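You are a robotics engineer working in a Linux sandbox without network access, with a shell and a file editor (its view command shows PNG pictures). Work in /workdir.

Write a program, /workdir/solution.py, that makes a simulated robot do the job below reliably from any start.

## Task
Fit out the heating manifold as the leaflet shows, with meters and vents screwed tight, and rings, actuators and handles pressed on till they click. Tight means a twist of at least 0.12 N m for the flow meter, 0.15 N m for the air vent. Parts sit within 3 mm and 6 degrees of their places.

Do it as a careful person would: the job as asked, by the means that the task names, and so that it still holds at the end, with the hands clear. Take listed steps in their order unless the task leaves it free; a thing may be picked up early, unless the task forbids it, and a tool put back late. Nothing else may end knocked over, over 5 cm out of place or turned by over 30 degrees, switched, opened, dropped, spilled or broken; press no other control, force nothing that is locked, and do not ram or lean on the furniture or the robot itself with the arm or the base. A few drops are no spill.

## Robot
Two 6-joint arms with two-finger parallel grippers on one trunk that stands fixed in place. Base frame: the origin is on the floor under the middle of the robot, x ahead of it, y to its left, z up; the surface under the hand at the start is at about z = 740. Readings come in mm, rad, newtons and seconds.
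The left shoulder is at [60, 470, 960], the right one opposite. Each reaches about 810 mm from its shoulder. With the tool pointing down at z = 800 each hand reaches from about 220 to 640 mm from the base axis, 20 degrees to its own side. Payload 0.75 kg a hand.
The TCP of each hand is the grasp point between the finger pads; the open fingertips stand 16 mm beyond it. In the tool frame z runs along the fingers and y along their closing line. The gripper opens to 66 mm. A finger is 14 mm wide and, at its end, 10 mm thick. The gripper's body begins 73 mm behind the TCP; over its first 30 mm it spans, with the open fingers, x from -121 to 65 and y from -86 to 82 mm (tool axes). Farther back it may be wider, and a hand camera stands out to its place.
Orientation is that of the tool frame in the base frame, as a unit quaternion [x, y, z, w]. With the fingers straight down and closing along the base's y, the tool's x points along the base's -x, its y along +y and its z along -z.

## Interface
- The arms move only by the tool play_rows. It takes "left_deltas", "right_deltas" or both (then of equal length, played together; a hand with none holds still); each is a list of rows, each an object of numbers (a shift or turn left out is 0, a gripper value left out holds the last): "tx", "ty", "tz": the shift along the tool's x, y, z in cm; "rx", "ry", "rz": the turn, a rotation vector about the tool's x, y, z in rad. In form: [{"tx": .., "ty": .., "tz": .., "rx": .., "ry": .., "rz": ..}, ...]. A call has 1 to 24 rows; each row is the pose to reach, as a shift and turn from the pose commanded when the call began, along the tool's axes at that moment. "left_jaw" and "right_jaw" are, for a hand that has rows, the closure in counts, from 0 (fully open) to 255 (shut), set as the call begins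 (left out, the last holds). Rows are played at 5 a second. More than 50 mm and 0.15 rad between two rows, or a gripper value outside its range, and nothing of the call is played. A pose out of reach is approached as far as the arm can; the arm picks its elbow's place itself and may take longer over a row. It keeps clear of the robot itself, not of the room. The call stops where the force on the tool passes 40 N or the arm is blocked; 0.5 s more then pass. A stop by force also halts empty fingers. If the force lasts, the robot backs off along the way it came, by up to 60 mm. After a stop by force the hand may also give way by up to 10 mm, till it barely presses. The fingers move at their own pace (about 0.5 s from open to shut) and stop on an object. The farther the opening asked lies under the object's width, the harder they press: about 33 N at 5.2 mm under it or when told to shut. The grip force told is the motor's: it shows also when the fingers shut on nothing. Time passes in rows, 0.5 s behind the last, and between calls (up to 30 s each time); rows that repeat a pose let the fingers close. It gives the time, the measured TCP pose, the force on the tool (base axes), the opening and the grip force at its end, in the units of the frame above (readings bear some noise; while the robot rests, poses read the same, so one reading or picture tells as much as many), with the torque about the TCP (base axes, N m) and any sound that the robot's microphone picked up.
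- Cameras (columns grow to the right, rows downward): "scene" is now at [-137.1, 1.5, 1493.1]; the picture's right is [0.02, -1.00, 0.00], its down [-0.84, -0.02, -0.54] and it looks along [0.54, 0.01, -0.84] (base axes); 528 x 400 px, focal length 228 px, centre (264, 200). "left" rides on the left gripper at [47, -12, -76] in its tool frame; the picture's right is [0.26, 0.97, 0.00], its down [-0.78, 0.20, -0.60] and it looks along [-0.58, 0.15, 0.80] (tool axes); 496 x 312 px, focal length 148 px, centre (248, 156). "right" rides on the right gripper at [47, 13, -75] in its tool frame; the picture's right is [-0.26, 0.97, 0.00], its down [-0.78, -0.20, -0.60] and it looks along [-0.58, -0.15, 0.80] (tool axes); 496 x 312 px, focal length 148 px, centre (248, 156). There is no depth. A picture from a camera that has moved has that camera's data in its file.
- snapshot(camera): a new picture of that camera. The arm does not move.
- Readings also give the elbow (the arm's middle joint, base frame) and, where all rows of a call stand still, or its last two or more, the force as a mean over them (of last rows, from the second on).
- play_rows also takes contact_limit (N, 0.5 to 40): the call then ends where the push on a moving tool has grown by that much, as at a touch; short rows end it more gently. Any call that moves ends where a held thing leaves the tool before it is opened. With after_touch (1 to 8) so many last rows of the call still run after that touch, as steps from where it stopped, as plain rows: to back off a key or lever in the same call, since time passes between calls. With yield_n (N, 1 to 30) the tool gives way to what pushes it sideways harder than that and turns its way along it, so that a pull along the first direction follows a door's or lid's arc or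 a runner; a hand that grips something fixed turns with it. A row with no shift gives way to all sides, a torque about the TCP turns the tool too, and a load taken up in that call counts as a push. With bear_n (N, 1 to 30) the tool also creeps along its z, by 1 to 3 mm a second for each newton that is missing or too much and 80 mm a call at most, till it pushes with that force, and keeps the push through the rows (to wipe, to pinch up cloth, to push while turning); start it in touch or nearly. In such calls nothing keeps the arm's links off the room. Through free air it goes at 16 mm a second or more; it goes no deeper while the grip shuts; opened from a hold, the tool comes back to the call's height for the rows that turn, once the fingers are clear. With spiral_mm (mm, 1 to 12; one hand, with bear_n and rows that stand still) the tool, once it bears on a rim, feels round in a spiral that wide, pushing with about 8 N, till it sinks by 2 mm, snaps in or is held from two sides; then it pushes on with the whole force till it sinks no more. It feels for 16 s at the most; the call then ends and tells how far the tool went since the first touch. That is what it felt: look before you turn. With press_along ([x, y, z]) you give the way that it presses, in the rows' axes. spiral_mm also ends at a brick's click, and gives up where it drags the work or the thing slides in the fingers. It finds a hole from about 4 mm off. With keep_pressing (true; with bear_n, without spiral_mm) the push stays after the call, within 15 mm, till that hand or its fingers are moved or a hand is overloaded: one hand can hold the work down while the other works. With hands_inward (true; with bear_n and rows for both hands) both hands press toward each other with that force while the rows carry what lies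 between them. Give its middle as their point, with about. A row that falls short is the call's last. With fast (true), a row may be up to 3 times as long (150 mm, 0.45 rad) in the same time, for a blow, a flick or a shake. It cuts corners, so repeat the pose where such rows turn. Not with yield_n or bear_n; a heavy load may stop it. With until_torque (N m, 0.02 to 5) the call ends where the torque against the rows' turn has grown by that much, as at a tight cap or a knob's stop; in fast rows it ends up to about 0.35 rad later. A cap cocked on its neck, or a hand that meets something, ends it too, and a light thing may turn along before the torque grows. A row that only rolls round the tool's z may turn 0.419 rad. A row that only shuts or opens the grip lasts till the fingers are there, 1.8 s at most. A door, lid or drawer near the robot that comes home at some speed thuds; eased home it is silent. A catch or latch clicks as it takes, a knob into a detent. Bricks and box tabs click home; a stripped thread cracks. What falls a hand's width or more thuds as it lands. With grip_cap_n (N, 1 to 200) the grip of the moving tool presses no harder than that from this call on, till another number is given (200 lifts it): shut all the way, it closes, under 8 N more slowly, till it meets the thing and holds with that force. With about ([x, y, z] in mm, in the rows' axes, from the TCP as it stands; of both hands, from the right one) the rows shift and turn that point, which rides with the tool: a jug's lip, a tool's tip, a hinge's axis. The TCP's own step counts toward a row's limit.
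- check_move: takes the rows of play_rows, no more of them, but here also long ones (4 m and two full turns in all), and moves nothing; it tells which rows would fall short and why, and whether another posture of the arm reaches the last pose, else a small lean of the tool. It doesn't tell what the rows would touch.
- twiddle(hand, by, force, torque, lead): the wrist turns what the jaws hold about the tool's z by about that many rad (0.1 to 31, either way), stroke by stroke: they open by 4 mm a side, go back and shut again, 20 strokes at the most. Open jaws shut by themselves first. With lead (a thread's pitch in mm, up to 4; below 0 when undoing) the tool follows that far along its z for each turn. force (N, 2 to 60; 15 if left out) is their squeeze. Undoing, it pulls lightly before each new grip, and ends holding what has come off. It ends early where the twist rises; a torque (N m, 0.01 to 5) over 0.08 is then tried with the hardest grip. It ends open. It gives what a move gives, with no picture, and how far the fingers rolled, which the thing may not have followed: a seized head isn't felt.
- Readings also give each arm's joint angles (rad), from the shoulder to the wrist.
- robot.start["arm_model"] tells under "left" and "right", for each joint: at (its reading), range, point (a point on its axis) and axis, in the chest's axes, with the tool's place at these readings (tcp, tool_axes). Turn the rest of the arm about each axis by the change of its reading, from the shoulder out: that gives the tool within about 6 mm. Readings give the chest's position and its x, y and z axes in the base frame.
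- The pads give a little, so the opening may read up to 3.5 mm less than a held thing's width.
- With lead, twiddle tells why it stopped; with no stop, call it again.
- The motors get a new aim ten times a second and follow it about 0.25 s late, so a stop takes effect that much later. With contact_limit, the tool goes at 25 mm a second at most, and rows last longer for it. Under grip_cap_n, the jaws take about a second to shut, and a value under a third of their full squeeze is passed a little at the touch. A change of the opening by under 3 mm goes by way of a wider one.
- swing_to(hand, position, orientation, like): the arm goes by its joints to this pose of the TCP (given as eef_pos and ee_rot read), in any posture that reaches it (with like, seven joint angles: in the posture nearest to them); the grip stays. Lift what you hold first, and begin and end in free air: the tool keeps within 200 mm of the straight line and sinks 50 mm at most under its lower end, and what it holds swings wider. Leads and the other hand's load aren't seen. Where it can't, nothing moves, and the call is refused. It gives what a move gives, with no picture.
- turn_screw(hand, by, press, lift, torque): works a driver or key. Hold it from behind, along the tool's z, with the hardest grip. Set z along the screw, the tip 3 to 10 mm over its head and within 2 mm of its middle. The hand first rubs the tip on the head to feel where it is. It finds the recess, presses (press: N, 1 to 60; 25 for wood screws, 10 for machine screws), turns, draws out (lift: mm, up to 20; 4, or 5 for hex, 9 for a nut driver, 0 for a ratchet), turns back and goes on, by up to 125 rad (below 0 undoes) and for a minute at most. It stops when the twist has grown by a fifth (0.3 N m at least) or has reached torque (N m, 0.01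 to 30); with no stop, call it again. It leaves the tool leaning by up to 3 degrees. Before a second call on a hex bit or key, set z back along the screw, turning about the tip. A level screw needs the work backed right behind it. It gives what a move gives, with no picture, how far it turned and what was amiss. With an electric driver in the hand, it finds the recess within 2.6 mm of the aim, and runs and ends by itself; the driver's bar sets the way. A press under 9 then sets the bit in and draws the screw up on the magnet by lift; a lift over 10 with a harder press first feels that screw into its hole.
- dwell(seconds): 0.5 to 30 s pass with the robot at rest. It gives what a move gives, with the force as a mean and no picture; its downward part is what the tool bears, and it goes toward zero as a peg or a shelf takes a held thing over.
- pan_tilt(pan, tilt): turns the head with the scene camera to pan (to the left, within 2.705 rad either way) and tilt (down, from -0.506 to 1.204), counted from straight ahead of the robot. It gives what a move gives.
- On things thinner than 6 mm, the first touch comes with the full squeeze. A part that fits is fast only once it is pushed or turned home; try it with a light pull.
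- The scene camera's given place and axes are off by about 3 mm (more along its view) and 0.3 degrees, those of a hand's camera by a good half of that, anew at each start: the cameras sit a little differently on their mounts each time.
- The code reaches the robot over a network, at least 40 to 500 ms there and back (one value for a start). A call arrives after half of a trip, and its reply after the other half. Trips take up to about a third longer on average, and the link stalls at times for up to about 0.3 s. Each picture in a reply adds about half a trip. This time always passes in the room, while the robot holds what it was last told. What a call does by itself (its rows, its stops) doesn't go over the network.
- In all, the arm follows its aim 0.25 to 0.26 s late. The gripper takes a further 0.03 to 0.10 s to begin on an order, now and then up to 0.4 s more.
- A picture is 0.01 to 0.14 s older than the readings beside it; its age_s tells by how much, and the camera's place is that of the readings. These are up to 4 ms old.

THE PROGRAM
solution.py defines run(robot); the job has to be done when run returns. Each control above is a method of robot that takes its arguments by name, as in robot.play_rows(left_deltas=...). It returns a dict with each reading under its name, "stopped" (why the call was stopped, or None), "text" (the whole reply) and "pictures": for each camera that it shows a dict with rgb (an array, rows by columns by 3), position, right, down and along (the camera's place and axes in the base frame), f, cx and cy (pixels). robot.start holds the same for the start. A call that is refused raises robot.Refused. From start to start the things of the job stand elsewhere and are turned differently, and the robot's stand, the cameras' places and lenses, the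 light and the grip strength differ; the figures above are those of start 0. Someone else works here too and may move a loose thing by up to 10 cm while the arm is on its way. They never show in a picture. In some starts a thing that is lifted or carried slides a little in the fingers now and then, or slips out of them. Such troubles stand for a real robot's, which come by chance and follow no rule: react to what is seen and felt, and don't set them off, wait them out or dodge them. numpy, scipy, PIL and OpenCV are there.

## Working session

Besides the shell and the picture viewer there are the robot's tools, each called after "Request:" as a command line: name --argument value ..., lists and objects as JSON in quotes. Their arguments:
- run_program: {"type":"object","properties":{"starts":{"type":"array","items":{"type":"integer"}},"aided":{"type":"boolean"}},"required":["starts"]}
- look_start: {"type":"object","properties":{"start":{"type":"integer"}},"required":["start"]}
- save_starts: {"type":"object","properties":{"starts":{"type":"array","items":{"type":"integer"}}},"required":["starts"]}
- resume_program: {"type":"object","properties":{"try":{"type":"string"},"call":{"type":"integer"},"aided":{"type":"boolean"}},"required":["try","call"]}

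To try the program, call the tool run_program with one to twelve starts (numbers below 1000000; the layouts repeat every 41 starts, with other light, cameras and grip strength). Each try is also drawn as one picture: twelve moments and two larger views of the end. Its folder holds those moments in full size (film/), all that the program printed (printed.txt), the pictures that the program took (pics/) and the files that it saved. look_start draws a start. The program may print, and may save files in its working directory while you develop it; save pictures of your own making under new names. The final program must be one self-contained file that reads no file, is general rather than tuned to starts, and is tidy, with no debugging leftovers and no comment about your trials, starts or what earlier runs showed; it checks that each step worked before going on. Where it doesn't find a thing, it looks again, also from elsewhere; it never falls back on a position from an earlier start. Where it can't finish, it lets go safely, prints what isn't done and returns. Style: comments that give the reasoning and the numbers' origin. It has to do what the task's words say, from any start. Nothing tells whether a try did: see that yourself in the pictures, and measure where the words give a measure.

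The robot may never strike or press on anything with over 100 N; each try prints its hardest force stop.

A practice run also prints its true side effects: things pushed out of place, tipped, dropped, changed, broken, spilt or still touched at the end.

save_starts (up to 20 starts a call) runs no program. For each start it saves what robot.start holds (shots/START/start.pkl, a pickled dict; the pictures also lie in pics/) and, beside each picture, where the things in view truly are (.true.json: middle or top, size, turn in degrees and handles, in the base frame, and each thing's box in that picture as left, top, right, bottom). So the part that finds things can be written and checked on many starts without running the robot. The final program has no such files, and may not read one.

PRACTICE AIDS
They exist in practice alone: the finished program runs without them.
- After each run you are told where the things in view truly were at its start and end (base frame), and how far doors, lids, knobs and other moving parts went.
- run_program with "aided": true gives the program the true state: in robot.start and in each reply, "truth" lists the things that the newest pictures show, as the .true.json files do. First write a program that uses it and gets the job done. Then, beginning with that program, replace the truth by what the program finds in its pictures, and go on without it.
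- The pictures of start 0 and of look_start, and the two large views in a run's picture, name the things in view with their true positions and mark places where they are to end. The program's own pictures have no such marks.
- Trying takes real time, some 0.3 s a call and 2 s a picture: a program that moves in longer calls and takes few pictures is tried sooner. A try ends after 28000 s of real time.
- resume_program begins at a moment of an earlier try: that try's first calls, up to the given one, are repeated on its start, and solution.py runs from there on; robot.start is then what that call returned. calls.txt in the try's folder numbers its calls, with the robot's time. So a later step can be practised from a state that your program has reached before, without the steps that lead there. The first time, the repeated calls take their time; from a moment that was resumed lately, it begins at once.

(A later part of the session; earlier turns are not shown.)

```bash
cd /workdir; sed -n 261,500p src/h_work.py; cat src/i_job.py
```

```text
        self.feel_load(arm)
        if stopped:
            raise Trouble("the lift was stopped: %s" % arm.reply["stopped"])

    def let_go(self, arm, opening):
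        arm.restate_command()
        arm.grip(opening)
        arm.load = None

    def set_down(self, arm, rest):
        load, kind = arm.load, arm.load.kind
        frame, _ = self.best_tool(arm, Heights(self.scene.solids()), frames_of(kind, rest), load.pose, load.width)
        view = self.hover(arm, frame @ inverse(load.pose))
        self.scene.observe(view)
        load.observe(self.scene.eyes, view)
        heights = Heights(self.scene.solids())
        if heights.gap(apply(rest, kind.points), 2) < -2:
            raise Trouble("the place for the %s is taken" % kind.name)
        frame, opening = self.best_tool(arm, heights, frames_of(kind, rest), load.pose, load.width)
        goal = frame @ inverse(load.pose)
        self.travel(arm, shifted(goal, 14 * EZ))
        # The soft arm turns 1.5 mm too many into a touch of 2 N or so.
        if not arm.move(shifted(goal, -1.5 * EZ), 4) and arm.tool[2, 3] > goal[2, 3] + 1.8:
            arm.settle(goal, EZ, 4.0)
        self.feel_load(arm)
        self.let_go(arm, opening + 4)
        self.scene.expect(kind, rest)
        self.last_seen[kind] = rest[:3, 3]
        self.rise(arm)

    def put_away(self, arm, avoid=None):
        """Sets the load down at the best place that its grip allows."""
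        load, kind, heights = arm.load, arm.load.kind, Heights(self.scene.solids())
        places = self.planner.resting_places(heights, kind, kind.rests, arm, avoid)
        # At worst it is let go just as it hangs under upright fingers, when these or it are nearly down.
        for cost, rest in places[::3]:
            hanging = pointing_down(0 * EZ, np.arctan2(*(rest[:3, 3] - arm.shoulder)[1::-1])) @ load.pose
            up = max(-apply(hanging, kind.points)[:, 2].min(), FINGER_TIP + 4) - kind.lowest(rest[:3, :3])
            places.append((cost + 8, shifted(hanging, rest[:3, 3] + up * EZ)))
        costs = [cost + self.planner.rate([arm], heights, frames_of(kind, rest) @ inverse(load.pose), load.width).min()
                 for cost, rest in places]
        if not np.isfinite(costs).any():
            raise Trouble("there is no place for the %s" % kind.name)
        self.set_down(arm, places[np.argmin(costs)][1])

    # -------- fitting

    def aim(self, arm, high):
        """Finds the manifold and the load anew in a picture, and returns whether the load showed.

        From high up, the hand looks on till the manifold is sure.
        """
        view = arm.look()
        self.scene.observe(view, search=False)
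        showed = arm.load is not None and arm.load.observe(self.scene.eyes, view)
        for yaw in (0.0, 1.0, -1.0, 2.0) * high:
            if self.scene.manifold.missed == 0 and self.scene.manifold.agreeing >= 2:
                return showed
            self.look_over(apply(self.scene.manifold.pose, [[-90, 0, 100]])[0], yaw, 60, arm, search=False)
        if high:
            raise Trouble("the manifold isn't where it was")
        return showed

    def line_up(self, arm, seat):
        """Brings the load before its seat, by pictures from two heights; returns its way in and the opening to let go with."""
        scene, load, showed = self.scene, arm.load, False
        scene.manifold.doubt(1.0)
        for high in (True, False):
            frame, opening = self.best_tool(arm, Heights(scene.solids(bare=seat)), frames_of(seat.kind, scene.seat_pose(seat)),
                                            load.pose, load.width, self.planner.rise_from(seat))
            way = WayIn(scene, arm, seat, frame)
            self.travel(arm, way.goal(seat.mouth + 12 + 6 * high), descend=not high)
            showed |= self.aim(arm, high)
        if not showed or angle((arm.tool @ load.pose)[:3, 2], frame[:3, 2]) > 0.6:
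            self.planner.setbacks.append(way.goal(0))
            raise Trouble("the %s isn't in the fingers as it was thought to be" % seat.kind.name)
        return way, opening

    def probe(self, arm, seat, way):
        """One try at the way in. It goes in stages, since 6 mm too far on a rim are only some 10 N on the soft arm."""
        arm.move(way.goal(seat.mouth + 4.5), 4)
        arm.settle(way.goal(seat.mouth + 4.5), way.axis, 0.5, 2.0)
        self.trace("over", arm, way.remaining())  # DEV
        if way.remaining() > seat.mouth + 6.5 and way.resistance() > 10:
            self.suspects.append(self.scene.seat_pose(seat)[:3, 3])
            raise Trouble("something is in the way of the %s" % seat.name)
        for out in sorted({max(out, seat.thread) for out in (seat.mouth - 5.5, seat.entry - 5.5, 0)}, reverse=True):
            if seat.kind is CAP:
                arm.edge(way.goal(out), 3)
            else:
                arm.move(way.goal(out), 6 if out > seat.entry - 7 and way.remaining() < seat.mouth else 3)
            self.feel_load(arm)
            self.trace("stage %d" % out, arm, way.remaining())  # DEV
            if way.remaining() > out + (1.5 if way.resistance() > 7.5 else 3):
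                return

    def fit(self, arm, seat):
        load, near = arm.load, seat.thread + 2.5
        way, opening = self.line_up(arm, seat)
        arm.clicked = False
        # A level push strays up and down by 2 mm, and the robot's spiral sags in it, so a cap is rather tried again and again.
        for up, aside in ((0.5, 0), (2, 0), (-1, 0), (0.5, 1.5), (0.5, -1.5)) if seat.kind is CAP else ((0, 0),):
            way.offset = up * EZ + aside * np.cross(EZ, way.axis)
            self.probe(arm, seat, way)
            if way.remaining() < seat.mouth - 6:
                break
        push = dict(press_along=(-way.axis @ arm.tool[:3, :3]).tolist())
        if way.remaining() > near and not arm.clicked:
            arm.stay(2, bear_n=12, spiral_mm=4.5, **push)
            self.trace("spiral", arm, way.remaining())  # DEV
        for force in (14, 20, 26) if seat.clicks else (8,) if seat.kind is CAP else ():
            if not arm.clicked and way.remaining() < 6:
                arm.stay(6, bear_n=force, **push)
                self.trace("push %d" % force, arm, way.remaining())  # DEV
        self.scene.manifold.doubt(1.5)
        self.feel_load(arm)
        # A part that stands further out than this may be cocked in its hole.
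        if not (arm.clicked if seat.clicks else way.remaining() < near):
            short = way.remaining()
            self.planner.setbacks.append(way.goal(0))
            arm.move(way.goal(seat.mouth + 10), 6)
            load.spreads = np.maximum(load.spreads, [2.0, 2.0, 0.08])
            raise Stuck("the %s stuck %.0f mm short" % (seat.name, short))
        self.let_go(arm, opening)
        seat.filled, seat.done = True, seat.clicks
        self.rise(arm)

    def sits(self, seat, allowed):
        """Whether pictures show a part in its seat, at most so far out; and all that they show of it."""
        scene, sightings, outs, weights = self.scene, [], [], []
        for yaw in (0.0, 1.3, -1.3, 2.2):
            view = self.look_over(scene.seat_pose(seat)[:3, 3], yaw, 70, search=False)
            t = scene.seat_pose(seat)
            cocked = pose(7 * EZ, turn(np.vstack([0 * EZ, 0.45 * heading(np.arange(4) * np.pi / 2)])))
            s = view and scene.eyes.best_reading(view, seat.kind, [t, *(t @ cocked)])
            if not s or s.seen < 0.5:
                continue
            sightings.append(s)
            # Where on the seat's axis the part is seen, if it is on that axis.
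            axis, miss = t[:3, 2], s.middle - t[:3, 3]
            out = axis @ s.weight @ miss / misfit(axis, s.weight)
            self.trace("inspect seen %.2f out %.1f sd %.1f off %.1f tilt %.0f" % (s.seen, out, misfit(axis, s.weight) ** -0.5, misfit(s.middle - t[:3, 3] - out * axis, loosened(s.weight, 1.0)), angle(s.axis, axis) / DEG), seat)  # DEV
            if misfit(miss - out * axis, loosened(s.weight, 1.0)) < 12 and angle(s.axis, axis) < 0.25:
                outs.append(out)
                weights.append(misfit(axis, s.weight))
                if np.average(outs, weights=weights) + (yaw < 2) * sum(weights) ** -0.5 < allowed:
                    return True, sightings
        return False, sightings

    def inspect(self, seat):
        """Makes sure that a part sits in its place, or on its thread; if it doesn't, it counts as loose again."""
        well, sightings = self.sits(seat, 2.6 + 1.6 * seat.thread)
        if not well:
            seat.filled = seat.done = False
            seat.turned, self.last_seen[seat.kind] = 0.0, self.scene.seat_pose(seat)[:3, 3]
            self.suspects.append(self.last_seen[seat.kind])
            if sightings:
                self.scene.expect(seat.kind, min(sightings, key=lambda s: s.blur).pose)
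            raise Trouble("the %s doesn't sit in its place" % seat.name)

    def stroke_range(self, heights, arm, tool, width):
        """The joints for the start of the longest clockwise roll that has room, and that roll's length."""
        q = np.tile(arm.joints(tool), (109, 1))
        q[:, 5] = arm.sign * np.linspace(-2.7, 2.7, 109)
        room = heights.room(arm.true(q), width)
        for least in (3, 2, 1):
            # For each roll, how many more follow it without a break.
            runs = np.array([np.cumprod(room[i:i + 55] >= least).sum() for i in range(len(q))])
            if runs.max() > (30 if least > 1 else 8):
                break
        else:
            raise Trouble("there is no room to turn")
        return q[runs.argmax()], 0.05 * (runs.max() - 1)

    def tighten(self, seat):
        """Screws a part down by strokes of the wrist, with the fingers straight over its top."""
        scene, kind = self.scene, seat.kind
        # The width held and the TCP's height over the foot. A meter is held just over its hexagon,
        # since a weak grip slips on its thin tube at little more than the twist that is asked for.
        width, hold = (19.5, 45) if kind is METER else (30.4, 59)

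        def grip_point():
            return scene.seat_pose(seat)[:3, 3] + (hold - kind.length / 2) * EZ

        arm = min(self.arms, key=lambda arm: norm(arm.shoulder - grip_point()))
        q, stroke = self.stroke_range(Heights(scene.solids(bare=seat)), arm, pointing_down(grip_point()), width)
        arm.aim_jaws(FULL_OPENING)
        self.travel(arm, arm.true(q), descend=False)
        self.aim(arm, False)
        goal = pose(grip_point(), arm.true(q)[:3, :3])
        above = shifted(goal, (kind.length + seat.thread + 3 + FINGER_TIP - hold) * EZ)
        arm.grip(width + 8)
        arm.move(above)
        arm.settle(above, EZ, 1.0)
        if not arm.move(goal, 8):
            arm.settle(goal, EZ)
        # The wrist's own friction shows in the torque; the readings while the part is loose tell how much.
        loose, snug, limit = [0.06], [], seat.turned + 4.5 * 2 * np.pi

        def tight():
            """Readings scatter by 0.03 N m, so one has to be far over the mark, a few well over it, or many just over it."""
            return any(len(snug) >= least and np.mean(snug[-count:]) > factor * seat.torque
                       for least, count, factor in ((2, 1, 2.3), (4, 3, 1.6), (12, 8, 1.1)))

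        while not tight() and seat.turned < limit and len(snug) < 20:
            arm.grip(0)
            # The fingertips may catch a meter's hexagon, which is up to 6.5 mm wider.
            opening = max(width, arm.opening) + 8
            if not -4.5 < arm.opening - width < 7:
                arm.grip(opening)
                raise Trouble("the fingers missed the %s" % seat.name)
            left = stroke
            while not tight() and left > 0.05:
                # The thread has three turns; then the twist rises within half a rad, so that bit goes in short steps.
                if snug:
                    went = arm.roll(min(0.12, left), 0.13)
                else:
                    went = arm.roll(left, 0.3 if seat.turned + left < 17 else 0.12, until_torque=seat.torque)
                twist = arm.moment[2] - np.median(loose)
                if arm.reply["stopped"] or twist > 0.6 * seat.torque:
                    snug.append(max(twist, 0))
                elif len(snug) < 3 or max(twist, *snug[-2:]) < 0.6 * seat.torque:
                    loose, snug = loose + [arm.moment[2]], []
                else:
                    snug.append(twist)
                # Fingers that slip for long work their way off the part, so they take it anew after 0.6 rad.
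                seat.turned, left = seat.turned + went, min(left - max(went, 0.05), 0.6 if snug else np.inf)
                note("twist", round(seat.turned, 2), round(arm.moment[2], 3), arm.reply["stopped"] and "STOP", arm.reply[arm.side + "_finger_force"], arm.robot.yaw(kind, arm))  # DEV
            self.let_go(arm, opening)
            if not tight():
                arm.roll((q[5] - arm.q[5]) * arm.sign, 0.4)
        scene.manifold.doubt(1.5)
        self.rise(arm)
        if not tight():
            raise Trouble("the %s doesn't get tight" % seat.name)
        if seat.turned < 16 and not self.sits(seat, 2.6)[0]:
            raise Trouble("the %s got tight before its three turns" % seat.name)

    def trace(self, *words):  # DEV
        pass  # DEV
from h_work import *  # DEV

# ---------------------------------------------------------------- the job

class NotFound(Exception):
    """The kit could not be made out, so nothing more can be done."""


class Job(Hands):
    ATTEMPTS = 20      # troubles that one seat may meet before the job is given up

    def __init__(self, robot):
        super().__init__(robot)
        self.searches = 0
        self.sought = dict.fromkeys(KINDS, 0)      # how many parts of each kind have been sought in vain
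        self.troubles = (Trouble, robot.Refused, np.linalg.LinAlgError)

    # -------- finding everything

    def survey_poses(self, arm, seed, count=16):
        """Varied postures high over the arm's side of the table: the calibration needs every joint moved widely."""
        random, heights, found = np.random.default_rng(seed), Heights(self.scene.solids()), []
        while len(found) < count:
            position = random.uniform([280, -520 if arm.sign > 0 else -80, 940], [520, 120 if arm.sign > 0 else 440, 1000])
            outward = np.arctan2(*(position - arm.shoulder)[1::-1])
            lean = random.uniform(0, 0.6) * heading(random.uniform(0, 2 * np.pi))
            t = pointing_down(position, outward + random.uniform(-2.6, 2.6), lean)
            ahead = position + t[:3, 2] * (position[2] - TABLE_Z) / -t[2, 2]
            if arm.reaches(t) and abs(arm.joints(t)[3]) < 1.6 and ahead[0] > 300 and heights.free_to_travel(t[None], arm)[0]:
                found.append(arm.joints(t))
        return arm.true(np.array(sorted(found, key=lambda q: q[5])))

    def survey_views(self, seed):
        views = []
        for arm in self.arms:
            for t in self.survey_poses(arm, seed):
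                try:
                    self.travel(arm, t)
                    views.append(arm.look())
                except self.troubles as trouble:
                    note("survey:", trouble)
        return views

    def survey(self, calibrating):
        """Finds the kit afresh, at first also calibrating the arms; if that fails, takes more pictures from elsewhere."""
        views, self.scene.located = [], False
        for seed in range(3):
            views += self.survey_views(seed)
            if calibrating:
                pairs, miss = calibrate(self.arms, views)
                note("calibration: %d pairs agree, to %.2f mm" % (pairs, miss))
                if pairs < 600 or miss > 1.2:
                    continue
                self.scene.table_edge = cloth_edge(views)
            self.scene.things = []
            for view in views:
                self.scene.observe(view)
            if self.scene.locate():
                return
        raise NotFound("the manifold and the board were not found")

    def search(self, kind):
        """Looks all over the work area, outward from where a part of this kind was last, till none is missing."""
        board, manifold = self.scene.board.pose, self.scene.manifold.pose
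        points = np.vstack([apply(board, [[x, y, 0] for y in (-200, -60, 80, 220, 340) for x in (-130, 10, 150)]),
                            apply(manifold, [[x, y, 0] for x in (-90, 30, 150) for y in (-140, 0, 130)])])
        last, yaw = self.last_seen.get(kind, board[:3, 3]), (0.0, 1.6, -1.6, 2.6)[self.searches % 4]
        self.searches += 1
        for point in [last] + sorted(points, key=lambda point: norm(point - last)):
            self.look_over(point, yaw, 30)
            # What has been seen just once is looked at from other sides, which either bears it out or not.
            for side in (1.2, -1.2):
                for thing in self.scene.parts(kind):
                    if thing.belief < 1.5:
                        self.look_over(thing.middle, yaw + side, 30)
            if self.scene.missing(kind) <= 0:
                return

    def take_stock(self):
        """A part that has gone astray may lie in the way, so it is sought at once, though only once."""
        while self.suspects:
            point = self.suspects.pop()
            for yaw in (0.0, 1.3):
                self.look_over(point, yaw, 60)
        for kind in KINDS:
            if self.scene.missing(kind) > self.sought[kind]:
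                note("looking for a %s" % kind.name)
                self.search(kind)
            self.sought[kind] = max(0, self.scene.missing(kind))

    # -------- going on

    def advance(self, seat, attempt):
        """Takes the next step toward a finished seat."""
        if seat.filled:
            self.inspect(seat)
            if seat.thread:
                self.tighten(seat)
            seat.done = True
            return
        self.take_stock()
        plan = self.planner.next_step(seat)
        if plan is None:
            for thing in self.scene.parts(seat.kind):
                thing.doubt()
                self.look_over(thing.middle, attempt % 3 - 1.0)
            if self.scene.missing(seat.kind) > 0 or attempt % 4 == 3:
                self.search(seat.kind)
            raise Trouble("no %s could be got at" % seat.kind.name)
        note("%s: the %s arm goes for the %s at %s" % (seat.name, plan.arm.side, plan.thing.kind.name, plan.thing.middle.round()))
        if isinstance(plan, Drag):
            self.drag(plan)
            return
        self.pick(plan)
        if plan.rest is not None:
            self.set_down(plan.arm, plan.rest)
        elif plan.seat is None:
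            self.put_away(plan.arm, plan.avoid)
        else:
            try:
                self.fit(plan.arm, seat)
            except Stuck as trouble:
                note(trouble)
                self.fit(plan.arm, seat)

    def recover(self):
        """Brings the hands back to free air, empty, and looks at what is under them."""
        for arm in self.arms:
            if arm not in self.parked:
                if arm.jaw == 255 and not arm.load:
                    arm.grip(arm.opening + 8)
                self.rise(arm)
        if self.scene.lost:
            self.survey(calibrating=False)
        for arm in self.arms:
            if arm.load:
                self.feel_load(arm)
                self.put_away(arm)
            if arm not in self.parked:
                arm.aim_jaws(FULL_OPENING)
                arm.stay(3)
                self.scene.observe(arm.look())

    def complete(self, seat):
        """Works at a seat till it is done, or has met too many troubles."""
        attempt, shaken = 0, False
        self.planner.setbacks = []
        for _ in range(3 * self.ATTEMPTS):
            if seat.done or attempt == self.ATTEMPTS:
                break
            try:
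                if shaken or self.scene.lost:
                    self.recover()
                    shaken = False
                self.advance(seat, attempt)
            except self.troubles as trouble:
                note(trouble)
                attempt, shaken = attempt + 1, True
        return seat.done

    def work(self):
        self.survey(calibrating=True)
        if all(self.complete(seat) for seat in self.scene.seats):
            # What merely sits in or on its place may have been shifted by the later steps.
            for seat in self.scene.seats:
                if seat.kind in (THERMOMETER, CAP):
                    seat.done = False
                    self.complete(seat)

    def withdraw(self):
        """Leaves the hands empty and clear of the work, whatever has gone before."""
        for _ in range(3):
            try:
                if self.scene.located and any(arm.load or arm.jaw == 255 for arm in self.arms):
                    self.recover()
                for arm in self.arms:
                    self.park(arm)
                return
            except (NotFound, *self.troubles) as trouble:
                note(trouble)


def run(robot):
    job = Job(robot)
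    try:
        job.work()
    except NotFound as trouble:
        note(trouble)
    finally:
        job.withdraw()
        for seat in job.scene.seats:
            if not seat.done:
                print("not done:", seat.name)
```

```bash
cd /workdir; cat show.sh devrun.py; for s in 136 137 140 223; do echo == $s; grep -n "inlet cap on" runs/031_start$s/log.txt | cut -c1-150 | head -20; done
```

```text
show () 
{ 
    awk -v a=$2 -v b=$3 '{n=substr($1,2)+0; if(n>=a&&n<=b&&!/twist/)print}' runs/$1/log.txt | sed -E 's/ t[0-9]+ c[0-9]+\]/]/' | cut -c1-${4:-190}
}
"""practice wrapper: logs, records pictures with the truth, checkpoints"""
import os; os.environ['OMP_NUM_THREADS']=os.environ['OPENBLAS_NUM_THREADS']='1'
from dev import *
import a_base,b_arm,c_calib,d_kit,e_net,f_scene,g_plan,h_work,i_job,traceback,copy
from i_job import *
cv2.setNumThreads(1)
NAMES=['flow meter','lock ring','valve insert','valve actuator','air vent','dial thermometer','blue wing handle','red wing handle','inlet cap']
class S: robot=None; job=None; pics=0; board=None; known=[]; off=np.zeros(3)
def dnote(*w): log('[%d p%d t%.0f c%.0f]'%(S.robot.n,S.pics,S.robot.last['clock'],time.process_time()),*w)
for m in (a_base,b_arm,c_calib,d_kit,e_net,f_scene,g_plan,h_work,i_job): m.note=dnote
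_look=Arm.look
def look(a):
    v=_look(a); v.truth=S.robot.truth; sc=S.job.scene; S.pics+=1; v.number=S.pics
    with open('views.pkl','ab') as f: pickle.dump(dict(png=cv2.imencode('.png',v.rgb)[1],f=v.f,q=v.q,side=a.side,opening=a.opening,truth=v.truth,call=S.robot.n,tag='near' if sc.located else 'survey',
        held=a.load and (a.load.kind.index,a.load.gripped,a.load.pose),filled=[s.filled+s.done for s in sc.seats],manifold=copy.copy(sc.manifold.state),boardstate=copy.copy(sc.board.state),
        things=[(t.mark,t.pose,t.belief) for t in sc.things if t.kind]),f)
    return v
Arm.look=look
def truth_propose(eyes,v):
    out=[]; T=list(v.truth)
    if not S.job.scene.located:
        B=pose([S.board[0]-.5,S.board[1],740]); M=B@pose([0,-437,0],turn(-np.pi/2*EZ))
        out+=[Sighting(m,apply(F,[p])[0]) for F,ms in((B,BOARD_MARKS),(M,MANIFOLD_MARKS)) for m,p in [(m,p[:3,3] if p.ndim>1 else p) for m,p in ms]]
    for t in T:
        c=np.array(t['centre'],float)
        if t['name'] in NAMES:
            k=NAMES.index(t['name']); w=heading(np.array(t['yaw']*DEG)); a=t['tilt']*DEG
            if t['tilt']<8 or t['tilt']>172: out.append(Sighting(k,c,EZ*np.sign(np.cos(a)),w))
            elif k in(6,7): out+=[Sighting(k,c,R@EZ,R@w) for R in [turn(heading(np.array(t['yaw']*DEG+np.pi/2*j))*a) for j in range(4)]]
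            else: out+=[Sighting(k,c,heading(z)*np.sin(a)+EZ*np.cos(a)) for z in np.arange(6)*np.pi/3]
        elif 'pack' in t['name']: out.append(Sighting(PACK,c))
    if S.leaflet:
        t=S.leaflet; a=t['yaw']*DEG; e,b=heading(np.array(a)),heading(np.array(a+np.pi/2)); out+=[Sighting(CORNER,np.array(t['centre'])*[1,1,0]-g*e*210-b*96.5+740*EZ,g*e) for g in(1,-1)]
    return [s for s in out if v.shows(s.middle,450)]
def checkpoint(job):
    sc=job.scene; os.makedirs('ck',exist_ok=True)
    st=dict(arms=[(a.shoulder,a.mount,a.unknowns,a.command,a.command_known,a.jaw,a in job.parked) for a in job.arms],seats=[(s.filled,s.done) for s in sc.seats],fix=[(f.state,f.weight) for f in(sc.manifold,sc.board)],edge=sc.table_edge,
            things=[{k:v for k,v in t.__dict__.items() if k not in('scene','kind')} for t in sc.things],board=S.board,leaflet=S.leaflet)
    pickle.dump(st,open('ck/%d.pkl'%S.robot.n,'wb'))
def restore(job,path):
    st=pickle.load(open(path,'rb')); sc=job.scene; S.board,S.leaflet=st['board'],st['leaflet']
    for a,(sh,m,u,c,k,j,p) in zip(job.arms,st['arms']):
        a.shoulder,a.mount=sh,m; a.calibrate(u); a.read(S.robot.start); a.command,a.command_known,a.jaw=c,k,j
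        if p: job.parked.add(a)
    for s,(f,d) in zip(sc.seats,st['seats']): s.filled,s.done=f,d
    for f,(s,w) in zip((sc.manifold,sc.board),st['fix']): f.state,f.weight=s,w
    sc.table_edge=st['edge']; sc.located=True
    for d in st['things']: t=Thing.__new__(Thing); t.__dict__.update(d); t.scene=sc; t.kind=KINDS[t.mark] if t.mark<PORT else None; sc.things.append(t)
def truth_of(kind,p):
    c=[t for t in S.robot.truth or [] if t['name']==NAMES[kind.index]]
    return min(c,key=lambda t:norm(t['centre']-p)) if c else None
Rec.yaw=lambda r,kind,arm:(lambda t:t and (t['yaw'],t['centre'][2]))(truth_of(kind,arm.tool[:3,3]))
def tell(tag,arm):
    if not arm.load: return
    p=(arm.tool@arm.load.pose); t=truth_of(arm.load.kind,p[:3,3]); ch=arm.load.pose[:3,3]-arm.load.gripped[:3,3]
    dnote('  ',tag,'w %.1f'%arm.opening,'slid',ch[[0,2]].round(1),'%.1f'%(apart(arm.load.pose,arm.load.gripped)[1]/DEG),*(('true-est',(t['centre']-p[:3,3]).round(1),'tilt',t['tilt'],'%.0f'%(angle(p[:3,2],EZ)/DEG)) if t else ()))
class DevJob(Job):
    def advance(s,seat,n):
        checkpoint(s)
        if S.robot.n>S.limit or s.scene.seats.index(seat)>=S.seats: raise SystemExit
        super().advance(seat,n)
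        if seat.done:
            p=s.scene.seat_pose(seat)[:3,3]; t=truth_of(seat.kind,p); dnote('DONE',seat.name,*(((t['centre']-p).round(1),t['tilt']) if t else ()))
    def trace(s,tag,arm,left=None):
        if left is None:
            p=s.scene.seat_pose(arm)[:3,3]; t=truth_of(arm.kind,p); dnote('  ',tag,*(((t['centre']-p).round(1),t['tilt']) if t else ()))
        else: tell('%s left %.1f F %s'%(tag,left,arm.force.round()),arm)
    def survey(s,calibrating):
        if S.resume and calibrating: return restore(s,S.resume)
        if not calibrating: dnote('RESURVEY',s.scene.manifold.missed,s.scene.board.missed)
        super().survey(calibrating); sc=s.scene; pickle.dump([(a.shoulder,a.mount,a.unknowns) for a in s.arms],open('cal.pkl','wb'))
        dnote('board',sc.board.state,'manifold',sc.manifold.state,'edge',sc.table_edge,'parts',[len(sc.parts(k)) for k in KINDS],'weak',[(t.mark,t.middle.round().tolist(),round(t.belief,1)) for t in sc.things if t.belief<2],'corner',[(t.middle.round().tolist(),t.axis.round(2).tolist()) for t in sc.things if t.mark==CORNER])
    def aim(s,arm,high):
        r=super().aim(arm,high); tell('aim %s marks %d %s'%('' if r else 'UNSEEN',s.scene.manifold.agreeing,s.scene.manifold.state*[1,1,57.3]),arm); return r
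    def let_go(s,arm,o): tell('release',arm); super().let_go(arm,o)
def go(robot,resume=None,limit=4000,seats=99,cheat=False):
    t0=time.time(); robot=S.robot=Rec(robot); S.resume,S.limit,S.seats=resume,limit,seats; T=robot.truth or []
    S.board=next((t['centre'] for t in T if t['name']=='manifold kit board'),None); S.leaflet=next((t for t in T if t['name']=='manifold leaflet'),None)
    if resume: robot.start['pictures']=None; init=Arm.__init__
    if cheat: Eyes.propose=truth_propose
    try:
        if resume:
            def arm_init(a,r,side): a.robot,a.side,a.jaw,a.load,a.clicked=r,side,0,None,False; Kinematics.__init__(a,side,[0,0,0],np.eye(4))
            Arm.__init__=arm_init
        job=S.job=DevJob(robot)
        if not resume:
            if T: robot.pan_tilt(pan=2.5,tilt=0.0); robot.snapshot(camera='scene')
            robot.pan_tilt(pan=-.35,tilt=.8)
            if cheat and (S.board is None or S.leaflet is None):
                for t in json_truth(): S.board=t['centre'] if t['name']=='manifold kit board' else S.board; S.leaflet=t if t['name']=='manifold leaflet' else S.leaflet
        job.work(); job.withdraw()
    except SystemExit: pass
    except Exception: log(traceback.format_exc())
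    dnote('END real %.0f s; not done:'%(time.time()-t0),[s.name for s in S.job.scene.seats if not s.done][:2])
def json_truth():
    s=int(os.getcwd().split('start')[-1]); s=100+(s-100)%41; D=pickle.load(open('/workdir/data/A%d.pkl'%s,'rb')); return D['first']+[t for v in D['views'] for t in v['truth']]
== 136
272:[1259 p171 t2357 c84] inlet cap on the red bar at -187: the left arm goes for the inlet cap at [480. -42. 758.]
286:[1343 p175 t2512 c84] the inlet cap on the red bar at -187 stuck 11 mm short
304:[1384 p180 t2606 c85] DONE inlet cap on the red bar at -187 [6.6 1.8 0. ] 90
305:[1384 p180 t2606 c85] inlet cap on the blue bar at -187: the left arm goes for the inlet cap at [452.  95. 764.]
314:[1418 p185 t2677 c86] DONE inlet cap on the blue bar at -187 [ 7.2  0.1 -1. ] 90
324:[1434 p192 t2713 c86] DONE inlet cap on the red bar at -187 [6.8 1.9 0. ] 90
326:[1436 p193 t2718 c86] DONE inlet cap on the blue bar at -187 [ 6.8  0.1 -1. ] 90
== 137
292:[1832 p351 t3551 c120] inlet cap on the red bar at -187: the left arm goes for the inlet cap at [417.  87. 764.]
306:[1879 p355 t3631 c121] the inlet cap on the red bar at -187 stuck 8 mm short
322:[1930 p357 t3716 c121] the inlet cap on the red bar at -187 stuck 4 mm short
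325:[1943 p360 t3741 c122] inlet cap on the red bar at -187: the left arm goes for the inlet cap at [526. 284. 764.]
342:[2001 p368 t3869 c123] the inlet cap on the red bar at -187 doesn't sit in its place
343:[2008 p371 t3882 c123] inlet cap on the red bar at -187: the right arm goes for the inlet cap at [ 521. -121.  821.]
345:[2015 p374 t3892 c124] inlet cap on the red bar at -187: the right arm goes for the inlet cap at [ 520. -121.  821.]
347:[2037 p377 t3926 c125] inlet cap on the red bar at -187: the left arm goes for the inlet cap at [300. -50. 759.]
360:[2080 p382 t4003 c125] DONE inlet cap on the red bar at -187 [-1.4  3.   0. ] 90
361:[2080 p382 t4003 c125] inlet cap on the blue bar at -187: the right arm goes for the inlet cap at [379.  32. 773.]
371:[2115 p387 t4063 c126] DONE inlet cap on the blue bar at -187 [-1.8  3.3  0. ] 90
378:[2123 p391 t4078 c126] DONE inlet cap on the red bar at -187 [-1.1  3.   0. ] 90
381:[2127 p393 t4084 c127] DONE inlet cap on the blue bar at -187 [-1.8  3.5  0. ] 90
== 140
258:[1228 p160 t2181 c79] inlet cap on the red bar at -187: the left arm goes for the inlet cap at [462. -42. 758.]
273:[1288 p165 t2284 c80] DONE inlet cap on the red bar at -187 [3.4 1.  0. ] 90
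274:[1288 p165 t2284 c82] inlet cap on the blue bar at -187: the right arm goes for the inlet cap at [570. -54. 750.]
276:[1302 p168 t2314 c82] inlet cap on the blue bar at -187: the left arm goes for the inlet cap at [458. -55. 750.]
291:[1361 p175 t2422 c83] DONE inlet cap on the blue bar at -187 [3.9 1.5 0. ] 90
299:[1372 p180 t2445 c84] DONE inlet cap on the red bar at -187 [3.6 0.9 0. ] 90
303:[1379 p183 t2459 c84] DONE inlet cap on the blue bar at -187 [3.8 1.5 0. ] 90
== 223
272:[1250 p176 t2389 c93] inlet cap on the red bar at -187: the left arm goes for the inlet cap at [491. 296. 750.]
276:[1284 p181 t2454 c94] inlet cap on the red bar at -187: the left arm goes for the inlet cap at [360. 332. 750.]
291:[1365 p185 t2597 c95] the inlet cap on the red bar at -187 stuck 3 mm short
306:[1400 p191 t2671 c95] DONE inlet cap on the red bar at -187 [-1.5 -1.6 -1. ] 93
307:[1400 p191 t2671 c96] inlet cap on the blue bar at -187: the left arm goes for the inlet cap at [ 281. -104.  750.]
316:[1440 p196 t2754 c96] DONE inlet cap on the blue bar at -187 [-1.1 -4.2  0. ] 90
326:[1456 p203 t2792 c97] DONE inlet cap on the red bar at -187 [-1.7 -1.4 -1. ] 93
329:[1461 p205 t2804 c97] DONE inlet cap on the blue bar at -187 [-2.  -3.8  0. ] 90
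```

```bash
cd /workdir; . ./show.sh; show 031_start136 1259 1420 170; echo; show 031_start137 1832 2080 170
```

```text
[1259 p171] DONE red handle on the red bar at -153 [6.5 2.2 0. ] 0
[1259 p171] inlet cap on the red bar at -187: the left arm goes for the inlet cap at [480. -42. 758.]
[1288 p174]    aim  marks 3 [ 441.65 -295.24  267.95] w 38.0 slid [0.1 0.5] 0.9 true-est [6.5 1.9 0.6] tilt 90 89
[1290 p175]    aim  marks 1 [ 441.75 -295.41  267.97] w 38.0 slid [0.2 0.8] 1.2 true-est [6.  2.  0.9] tilt 90 92
[1299 p175]    over left 17.5 F [-2.  2.  1.] w 37.9 slid [0.2 0.8] 1.2 true-est [6.1 2.  1.2] tilt 88 90
[1300 p175]    stage 11 left 14.8 F [-6. 10.  1.] w 37.6 slid [0.2 0.8] 1.2 true-est [6.5 2.7 0.9] tilt 90 89
[1309 p175]    over left 18.8 F [-3.  3.  2.] w 37.6 slid [0.2 0.8] 1.2 true-est [6.5 2.7 1.2] tilt 91 90
[1310 p175]    stage 11 left 14.9 F [-6.  9.  2.] w 37.6 slid [0.2 0.8] 1.2 true-est [6.1 2.6 1.1] tilt 91 89
[1319 p175]    over left 18.3 F [-4.  4.  1.] w 37.6 slid [0.2 0.8] 1.2 true-est [5.9 2.1 0.4] tilt 91 90
[1320 p175]    stage 11 left 15.0 F [-6. 10.  1.] w 37.6 slid [0.2 0.8] 1.2 true-est [6.4 2.4 1.5] tilt 90 89
[1329 p175]    over left 18.3 F [-3.  3. -0.] w 37.6 slid [0.2 0.8] 1.2 true-est [6.7 2.1 0.7] tilt 91 90
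[1330 p175]    stage 11 left 14.9 F [-4.  7. -1.] w 37.6 slid [0.2 0.8] 1.2 true-est [6.8 2.4 0.7] tilt 91 89
[1339 p175]    over left 19.2 F [-3.  4.  0.] w 37.6 slid [0.2 0.8] 1.2 true-est [6.7 2.3 1.1] tilt 91 89
[1340 p175]    stage 11 left 14.9 F [-6. 11.  1.] w 37.6 slid [0.2 0.8] 1.2 true-est [6.4 2.7 1.1] tilt 90 89
[1341 p175]    spiral left 11.2 F [ 5. 10. -2.] w 37.6 slid [0.2 0.8] 1.2 true-est [6.1 4.1 2.6] tilt 103 87
[1343 p175] the inlet cap on the red bar at -187 stuck 11 mm short
[1345 p176]    aim  marks 4 [ 443.02 -295.76  268.  ] w 37.3 slid [ 0.8 -3.2] 22.6 true-est [ 6.7  1.2 -1.2] tilt 106 110
[1347 p177]    aim  marks 1 [ 442.55 -296.1   267.84] w 37.3 slid [ 0.4 -2.4] 24.0 true-est [6.  1.9 0.3] tilt 87 91
[1349 p177]    over left 20.9 F [-2.  5.  1.] w 37.3 slid [ 0.4 -2.4] 24.0 true-est [6.3 1.7 0.6] tilt 86 90
[1350 p177]    stage 11 left 14.9 F [-6. 11.  4.] w 37.3 slid [ 0.4 -2.4] 24.0 true-est [6.7 1.7 0.5] tilt 87 89
[1354 p177]    over left 19.4 F [ 0. -1.  0.] w 37.3 slid [ 0.4 -2.4] 24.0 true-est [6.6 2.2 0.4] tilt 88 90
[1355 p177]    stage 11 left 15.1 F [-8. 12.  2.] w 37.3 slid [ 0.4 -2.4] 24.0 true-est [6.3 2.5 1. ] tilt 87 89
[1357 p177]    over left 20.5 F [ 4. -5. -2.] w 37.3 slid [ 0.4 -2.4] 24.0 true-est [ 6.7  2.1 -0.1] tilt 88 90
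[1358 p177]    stage 11 left 15.8 F [-7. 13.  3.] w 37.3 slid [ 0.4 -2.4] 24.0 true-est [5.8 1.9 0.4] tilt 88 90
[1367 p177]    over left 20.8 F [ 0. -0.  0.] w 37.3 slid [ 0.4 -2.4] 24.0 true-est [5.8 1.8 0.6] tilt 89 90
[1368 p177]    stage 11 left 13.2 F [-3.  7.  0.] w 37.3 slid [ 0.4 -2.4] 24.0 true-est [6.7 2.4 0.5] tilt 88 90
[1369 p177]    stage 0 left 3.0 F [-2.  5.  0.] w 37.3 slid [ 0.4 -2.4] 24.0 true-est [ 6.4  2.5 -0. ] tilt 88 90
[1370 p177]    spiral left -1.8 F [-5. 12.  9.] w 37.3 slid [ 0.4 -2.4] 24.0 true-est [5.  3.3 1.4] tilt 90 89
[1371 p177]    push 8 left -1.8 F [-6. 12. 11.] w 37.3 slid [ 0.4 -2.4] 24.0 true-est [4.9 3.4 1.4] tilt 90 89
[1371 p177]    release w 37.3 slid [ 0.4 -2.4] 24.0 true-est [4.9 3.4 1.4] tilt 90 89
[1379 p178]    inspect seen 1.00 out 2.5 sd 1.0 off 0.0 tilt 8 [6.2 2.  0. ] 90
[1381 p179]    inspect seen 1.00 out 2.3 sd 1.4 off 0.4 tilt 6 [6.5 2.  0. ] 90
[1384 p180]    inspect seen 1.00 out 1.0 sd 0.9 off 0.2 tilt 2 [6.6 1.8 0. ] 90
[1384 p180] DONE inlet cap on the red bar at -187 [6.6 1.8 0. ] 90
[1384 p180] inlet cap on the blue bar at -187: the left arm goes for the inlet cap at [452.  95. 764.]
[1403 p183]    aim  marks 2 [ 442.25 -295.73  268.55] w 37.4 slid [0.7 0.8] 3.0 true-est [ 6.2  1.3 -0.7] tilt 90 93
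[1405 p184]    aim  marks 2 [ 442.37 -295.75  268.7 ] w 37.4 slid [0.7 0.8] 2.8 true-est [ 6.2  0.7 -0.5] tilt 87 90
[1408 p184]    over left 22.2 F [-1.  1. -2.] w 37.4 slid [0.7 0.8] 2.8 true-est [ 6.6  1.  -1.5] tilt 87 90
[1409 p184]    stage 11 left 12.0 F [-3.  4.  0.] w 37.4 slid [0.7 0.8] 2.8 true-est [ 6.5  1.2 -0.6] tilt 87 90
[1410 p184]    stage 0 left 0.7 F [-3.  4. -0.] w 37.4 slid [0.7 0.8] 2.8 true-est [ 6.5  1.5 -0.4] tilt 88 90
[1411 p184]    push 8 left -1.4 F [-2.  8.  9.] w 37.4 slid [0.7 0.8] 2.8 true-est [6.8 1.6 0.2] tilt 90 89
[1411 p184]    release w 37.4 slid [0.7 0.8] 2.8 true-est [6.8 1.6 0.2] tilt 90 89
[1418 p185]    inspect seen 1.00 out -0.3 sd 1.0 off 4.9 tilt 7 [ 7.2  0.1 -1. ] 90
[1418 p185] DONE inlet cap on the blue bar at -187 [ 7.2  0.1 -1. ] 90
[1420 p186]    inspect seen 1.00 out 0.9 sd 1.6 off 0.1 tilt 1 [7.3 1.4 0. ] 0
[1420 p186] DONE thermometer on the red bar at -100 [7.3 1.4 0. ] 0

[1832 p351] DONE red handle on the red bar at -153 [-1.6  4.2  0. ] 0
[1832 p351] inlet cap on the red bar at -187: the left arm goes for the inlet cap at [417.  87. 764.]
[1848 p354]    aim  marks 2 [ 448.23 -300.61  266.72] w 37.9 slid [1.  0.9] 0.5 true-est [-1.7  4.4  0.2] tilt 90 90
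[1850 p355]    aim  marks 3 [ 447.18 -300.64  266.46] w 37.9 slid [0.8 0.3] 0.2 true-est [-2.   3.8 -0.4] tilt 91 91
[1854 p355]    over left 21.2 F [ 5. -5. -2.] w 37.9 slid [0.8 0.3] 0.2 true-est [-1.6  4.3 -0.3] tilt 90 90
[1855 p355]    stage 11 left 17.3 F [-6. 10.  2.] w 37.9 slid [0.8 0.3] 0.2 true-est [-1.9  4.5 -0.3] tilt 90 90
[1857 p355]    over left 21.5 F [ 3. -3. -2.] w 37.9 slid [0.8 0.3] 0.2 true-est [-2.   4.1 -0.1] tilt 90 90
[1858 p355]    stage 11 left 17.4 F [-6.  8.  3.] w 37.9 slid [0.8 0.3] 0.2 true-est [-1.5  4.3 -0.3] tilt 90 90
[1860 p355]    over left 21.9 F [ 1. -1. -1.] w 37.9 slid [0.8 0.3] 0.2 true-est [-1.7  3.6 -0.1] tilt 90 90
[1861 p355]    stage 11 left 17.5 F [-6. 10.  2.] w 37.9 slid [0.8 0.3] 0.2 true-est [-1.6  4.4 -0.3] tilt 90 90
[1868 p355]    over left 20.5 F [ 1. -1.  1.] w 37.9 slid [0.8 0.3] 0.2 true-est [-1.6  3.9  0.5] tilt 90 90
[1869 p355]    stage 11 left 14.2 F [-3.  4.  1.] w 37.9 slid [0.8 0.3] 0.2 true-est [-1.3  4.3  0.2] tilt 90 90
[1875 p355]    over left 20.5 F [-2.  4.  1.] w 37.9 slid [0.8 0.3] 0.2 true-est [-2.1  4.1 -0. ] tilt 90 90
[1876 p355]    stage 11 left 14.5 F [-9. 11.  3.] w 37.9 slid [0.8 0.3] 0.2 true-est [-2.3  4.1  0.3] tilt 92 90
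[1877 p355]    spiral left 8.1 F [-1. -0.  2.] w 37.6 slid [0.8 0.3] 0.2 true-est [-1.6  4.5  1.1] tilt 103 89
[1879 p355] the inlet cap on the red bar at -187 stuck 8 mm short
[1881 p356]    aim  marks 2 [ 447.51 -300.54  266.42] w 37.6 slid [ 0.1 -0.2] 9.6 true-est [-2.2  4.5  0.2] tilt 104 99
[1883 p357]    aim  marks 4 [ 447.33 -300.71  266.53] w 37.6 slid [ 0.  -0.7] 8.1 true-est [-2.3  3.7  0.5] tilt 94 89
[1892 p357]    over left 23.0 F [ 4. -4. -2.] w 37.6 slid [ 0.  -0.7] 8.1 true-est [-1.7  4.4  0.2] tilt 96 90
[1893 p357]    stage 11 left 17.9 F [-5.  8.  1.] w 37.6 slid [ 0.  -0.7] 8.1 true-est [-2.  4.  0.] tilt 95 90
[1895 p357]    over left 22.3 F [ 2. -3. -2.] w 37.6 slid [ 0.  -0.7] 8.1 true-est [-2.   4.2  0.5] tilt 96 90
[1896 p357]    stage 11 left 17.9 F [-4.  8.  1.] w 37.6 slid [ 0.  -0.7] 8.1 true-est [-2.2  3.9  0.3] tilt 95 90
[1905 p357]    over left 21.0 F [-1.  0. -2.] w 37.6 slid [ 0.  -0.7] 8.1 true-est [-1.8  4.6  0.6] tilt 95 90
[1906 p357]    stage 11 left 18.3 F [-4.  9.  2.] w 37.6 slid [ 0.  -0.7] 8.1 true-est [-1.3  4.7  0.2] tilt 95 90
[1914 p357]    over left 22.6 F [ 3. -2. -2.] w 37.6 slid [ 0.  -0.7] 8.1 true-est [-1.3  4.8  0.2] tilt 95 90
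[1915 p357]    stage 11 left 17.6 F [-5.  9.  1.] w 37.6 slid [ 0.  -0.7] 8.1 true-est [-2.   4.2 -0. ] tilt 95 90
[1924 p357]    over left 20.6 F [-3.  4.  1.] w 37.6 slid [ 0.  -0.7] 8.1 true-est [-1.5  4.1 -0.4] tilt 95 90
[1925 p357]    stage 11 left 14.0 F [-4.  6.  0.] w 37.6 slid [ 0.  -0.7] 8.1 true-est [-1.7  4.7 -0.2] tilt 95 90
[1926 p357]    stage 0 left 8.4 F [-11.  17.   2.] w 37.2 slid [ 0.  -0.7] 8.1 true-est [-3.3  6.4  1.5] tilt 115 89
[1927 p357]    spiral left 5.4 F [-1.  0.  2.] w 37.2 slid [ 0.  -0.7] 8.1 true-est [-3.1  5.6  2.1] tilt 118 87
[1928 p357]    push 8 left 3.8 F [-4.  9.  7.] w 37.2 slid [ 0.  -0.7] 8.1 true-est [-3.7  6.4  2.9] tilt 119 86
[1930 p357] the inlet cap on the red bar at -187 stuck 4 mm short
[1934 p358] there is no room for the hand
[1939 p359]    release w 37.2 slid [ 0.3 -5.1] 44.8 true-est [-2.5  2.4 -0.2] tilt 90 90
[1943 p360] inlet cap on the red bar at -187: the left arm goes for the inlet cap at [526. 284. 764.]
[1962 p363]    aim  marks 3 [ 449.23 -300.96  265.75] w 37.5 slid [0.2 0.2] 2.3 true-est [-1.1  4.6 -1.7] tilt 90 92
[1964 p364]    aim  marks 2 [ 449.01 -301.28  265.69] w 37.5 slid [0.3 0.4] 3.2 true-est [-0.6  4.6 -1.5] tilt 89 91
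[1973 p364]    over left 18.2 F [-2.  1.  1.] w 37.5 slid [0.3 0.4] 3.2 true-est [-1.2  4.7 -0.8] tilt 88 90
[1974 p364]    stage 11 left 13.5 F [-7. 11.  3.] w 37.5 slid [0.3 0.4] 3.2 true-est [-0.6  5.5 -0.8] tilt 87 90
[1978 p364]    over left 20.1 F [-1.  0.  1.] w 37.5 slid [0.3 0.4] 3.2 true-est [-0.5  4.9 -0.8] tilt 87 90
[1979 p364]    stage 11 left 15.7 F [-5. 11.  2.] w 37.5 slid [0.3 0.4] 3.2 true-est [-0.8  4.6 -0.9] tilt 88 90
[1981 p364]    over left 20.4 F [ 4. -6. -1.] w 37.5 slid [0.3 0.4] 3.2 true-est [-0.8  4.6 -1.3] tilt 89 90
[1982 p364]    stage 11 left 13.5 F [-4.  6.  1.] w 37.5 slid [0.3 0.4] 3.2 true-est [-0.9  5.5 -0.7] tilt 89 90
[1983 p364]    stage 0 left 6.8 F [-12.  18.   5.] w 37.5 slid [0.3 0.4] 3.2 true-est [-2.4  5.4  1.2] tilt 104 89
[1984 p364]    spiral left -1.2 F [ 4. 11. -3.] w 37.5 slid [0.3 0.4] 3.2 true-est [-2.5  6.   1.8] tilt 101 85
[1985 p364]    push 8 left -1.2 F [ 4. 12. -4.] w 37.5 slid [0.3 0.4] 3.2 true-est [-2.5  6.1  1.6] tilt 101 85
[1985 p364]    release w 37.5 slid [0.3 0.4] 3.2 true-est [-2.5  6.1  1.6] tilt 101 85
[1993 p365]    inspect seen 1.00 out 3.1 sd 1.0 off 0.4 tilt 7 [-0.   5.9 -1. ] 97
[1995 p366]    inspect seen 1.00 out 5.4 sd 1.2 off 0.0 tilt 10 [-0.3  6.2 -1. ] 97
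[1998 p367]    inspect seen 1.00 out 3.0 sd 0.9 off 0.2 tilt 7 [-0.1  6.1 -1. ] 97
[2001 p368]    inspect seen 1.00 out 2.7 sd 0.9 off 1.9 tilt 5 [-0.7  6.5 -1. ] 97
[2001 p368] the inlet cap on the red bar at -187 doesn't sit in its place
[2008 p371] inlet cap on the red bar at -187: the right arm goes for the inlet cap at [ 521. -121.  821.]
[2012 p373] the inlet cap isn't where it was
[2015 p374] inlet cap on the red bar at -187: the right arm goes for the inlet cap at [ 520. -121.  821.]
[2035 p377]    release w 37.5 slid [0.9 0.4] 9.8 true-est [-1.4  3.   0.2] tilt 88 90
[2037 p377] inlet cap on the red bar at -187: the left arm goes for the inlet cap at [300. -50. 759.]
[2052 p380]    aim  marks 3 [ 451.72 -304.67  263.6 ] w 37.6 slid [1.1 0.9] 5.2 true-est [-1.7  5.1 -0.8] tilt 91 94
[2054 p381]    aim  marks 2 [ 451.53 -305.05  263.53] w 37.6 slid [1.3 0.6] 6.3 true-est [-1.2  5.6 -0.5] tilt 86 91
[2058 p381]    over left 20.8 F [-3.  5.  0.] w 37.6 slid [1.3 0.6] 6.3 true-est [-1.5  5.5  0.2] tilt 85 90
[2059 p381]    stage 11 left 14.6 F [-5.  8.  2.] w 37.5 slid [1.3 0.6] 6.3 true-est [-1.8  5.   0.1] tilt 87 90
[2061 p381]    over left 20.5 F [ 2. -4. -2.] w 37.5 slid [1.3 0.6] 6.3 true-est [-1.3  4.8 -0.2] tilt 88 90
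[2062 p381]    stage 11 left 15.4 F [-5.  9.  1.] w 37.5 slid [1.3 0.6] 6.3 true-est [-2.1  5.3 -0.4] tilt 87 90
[2070 p381]    over left 23.8 F [ 4. -5. -2.] w 37.5 slid [1.3 0.6] 6.3 true-est [-2.1  5.6 -0.2] tilt 88 90
[2071 p381]    stage 11 left 11.2 F [-3.  5.  1.] w 37.5 slid [1.3 0.6] 6.3 true-est [-1.3  5.1  0.4] tilt 88 90
[2072 p381]    stage 0 left 1.8 F [-4.  6.  0.] w 37.5 slid [1.3 0.6] 6.3 true-est [-1.3  5.5 -0.4] tilt 88 90
[2073 p381]    push 8 left -3.0 F [-8. 12.  6.] w 37.5 slid [1.3 0.6] 6.3 true-est [-2.2  5.5  0.9] tilt 90 89
[2073 p381]    release w 37.5 slid [1.3 0.6] 6.3 true-est [-2.2  5.5  0.9] tilt 90 89
[2080 p382]    inspect seen 1.00 out 0.8 sd 1.0 off 0.1 tilt 8 [-1.4  3.   0. ] 90
[2080 p382] DONE inlet cap on the red bar at -187 [-1.4  3.   0. ] 90
[2080 p382] inlet cap on the blue bar at -187: the right arm goes for the inlet cap at [379.  32. 773.]
```

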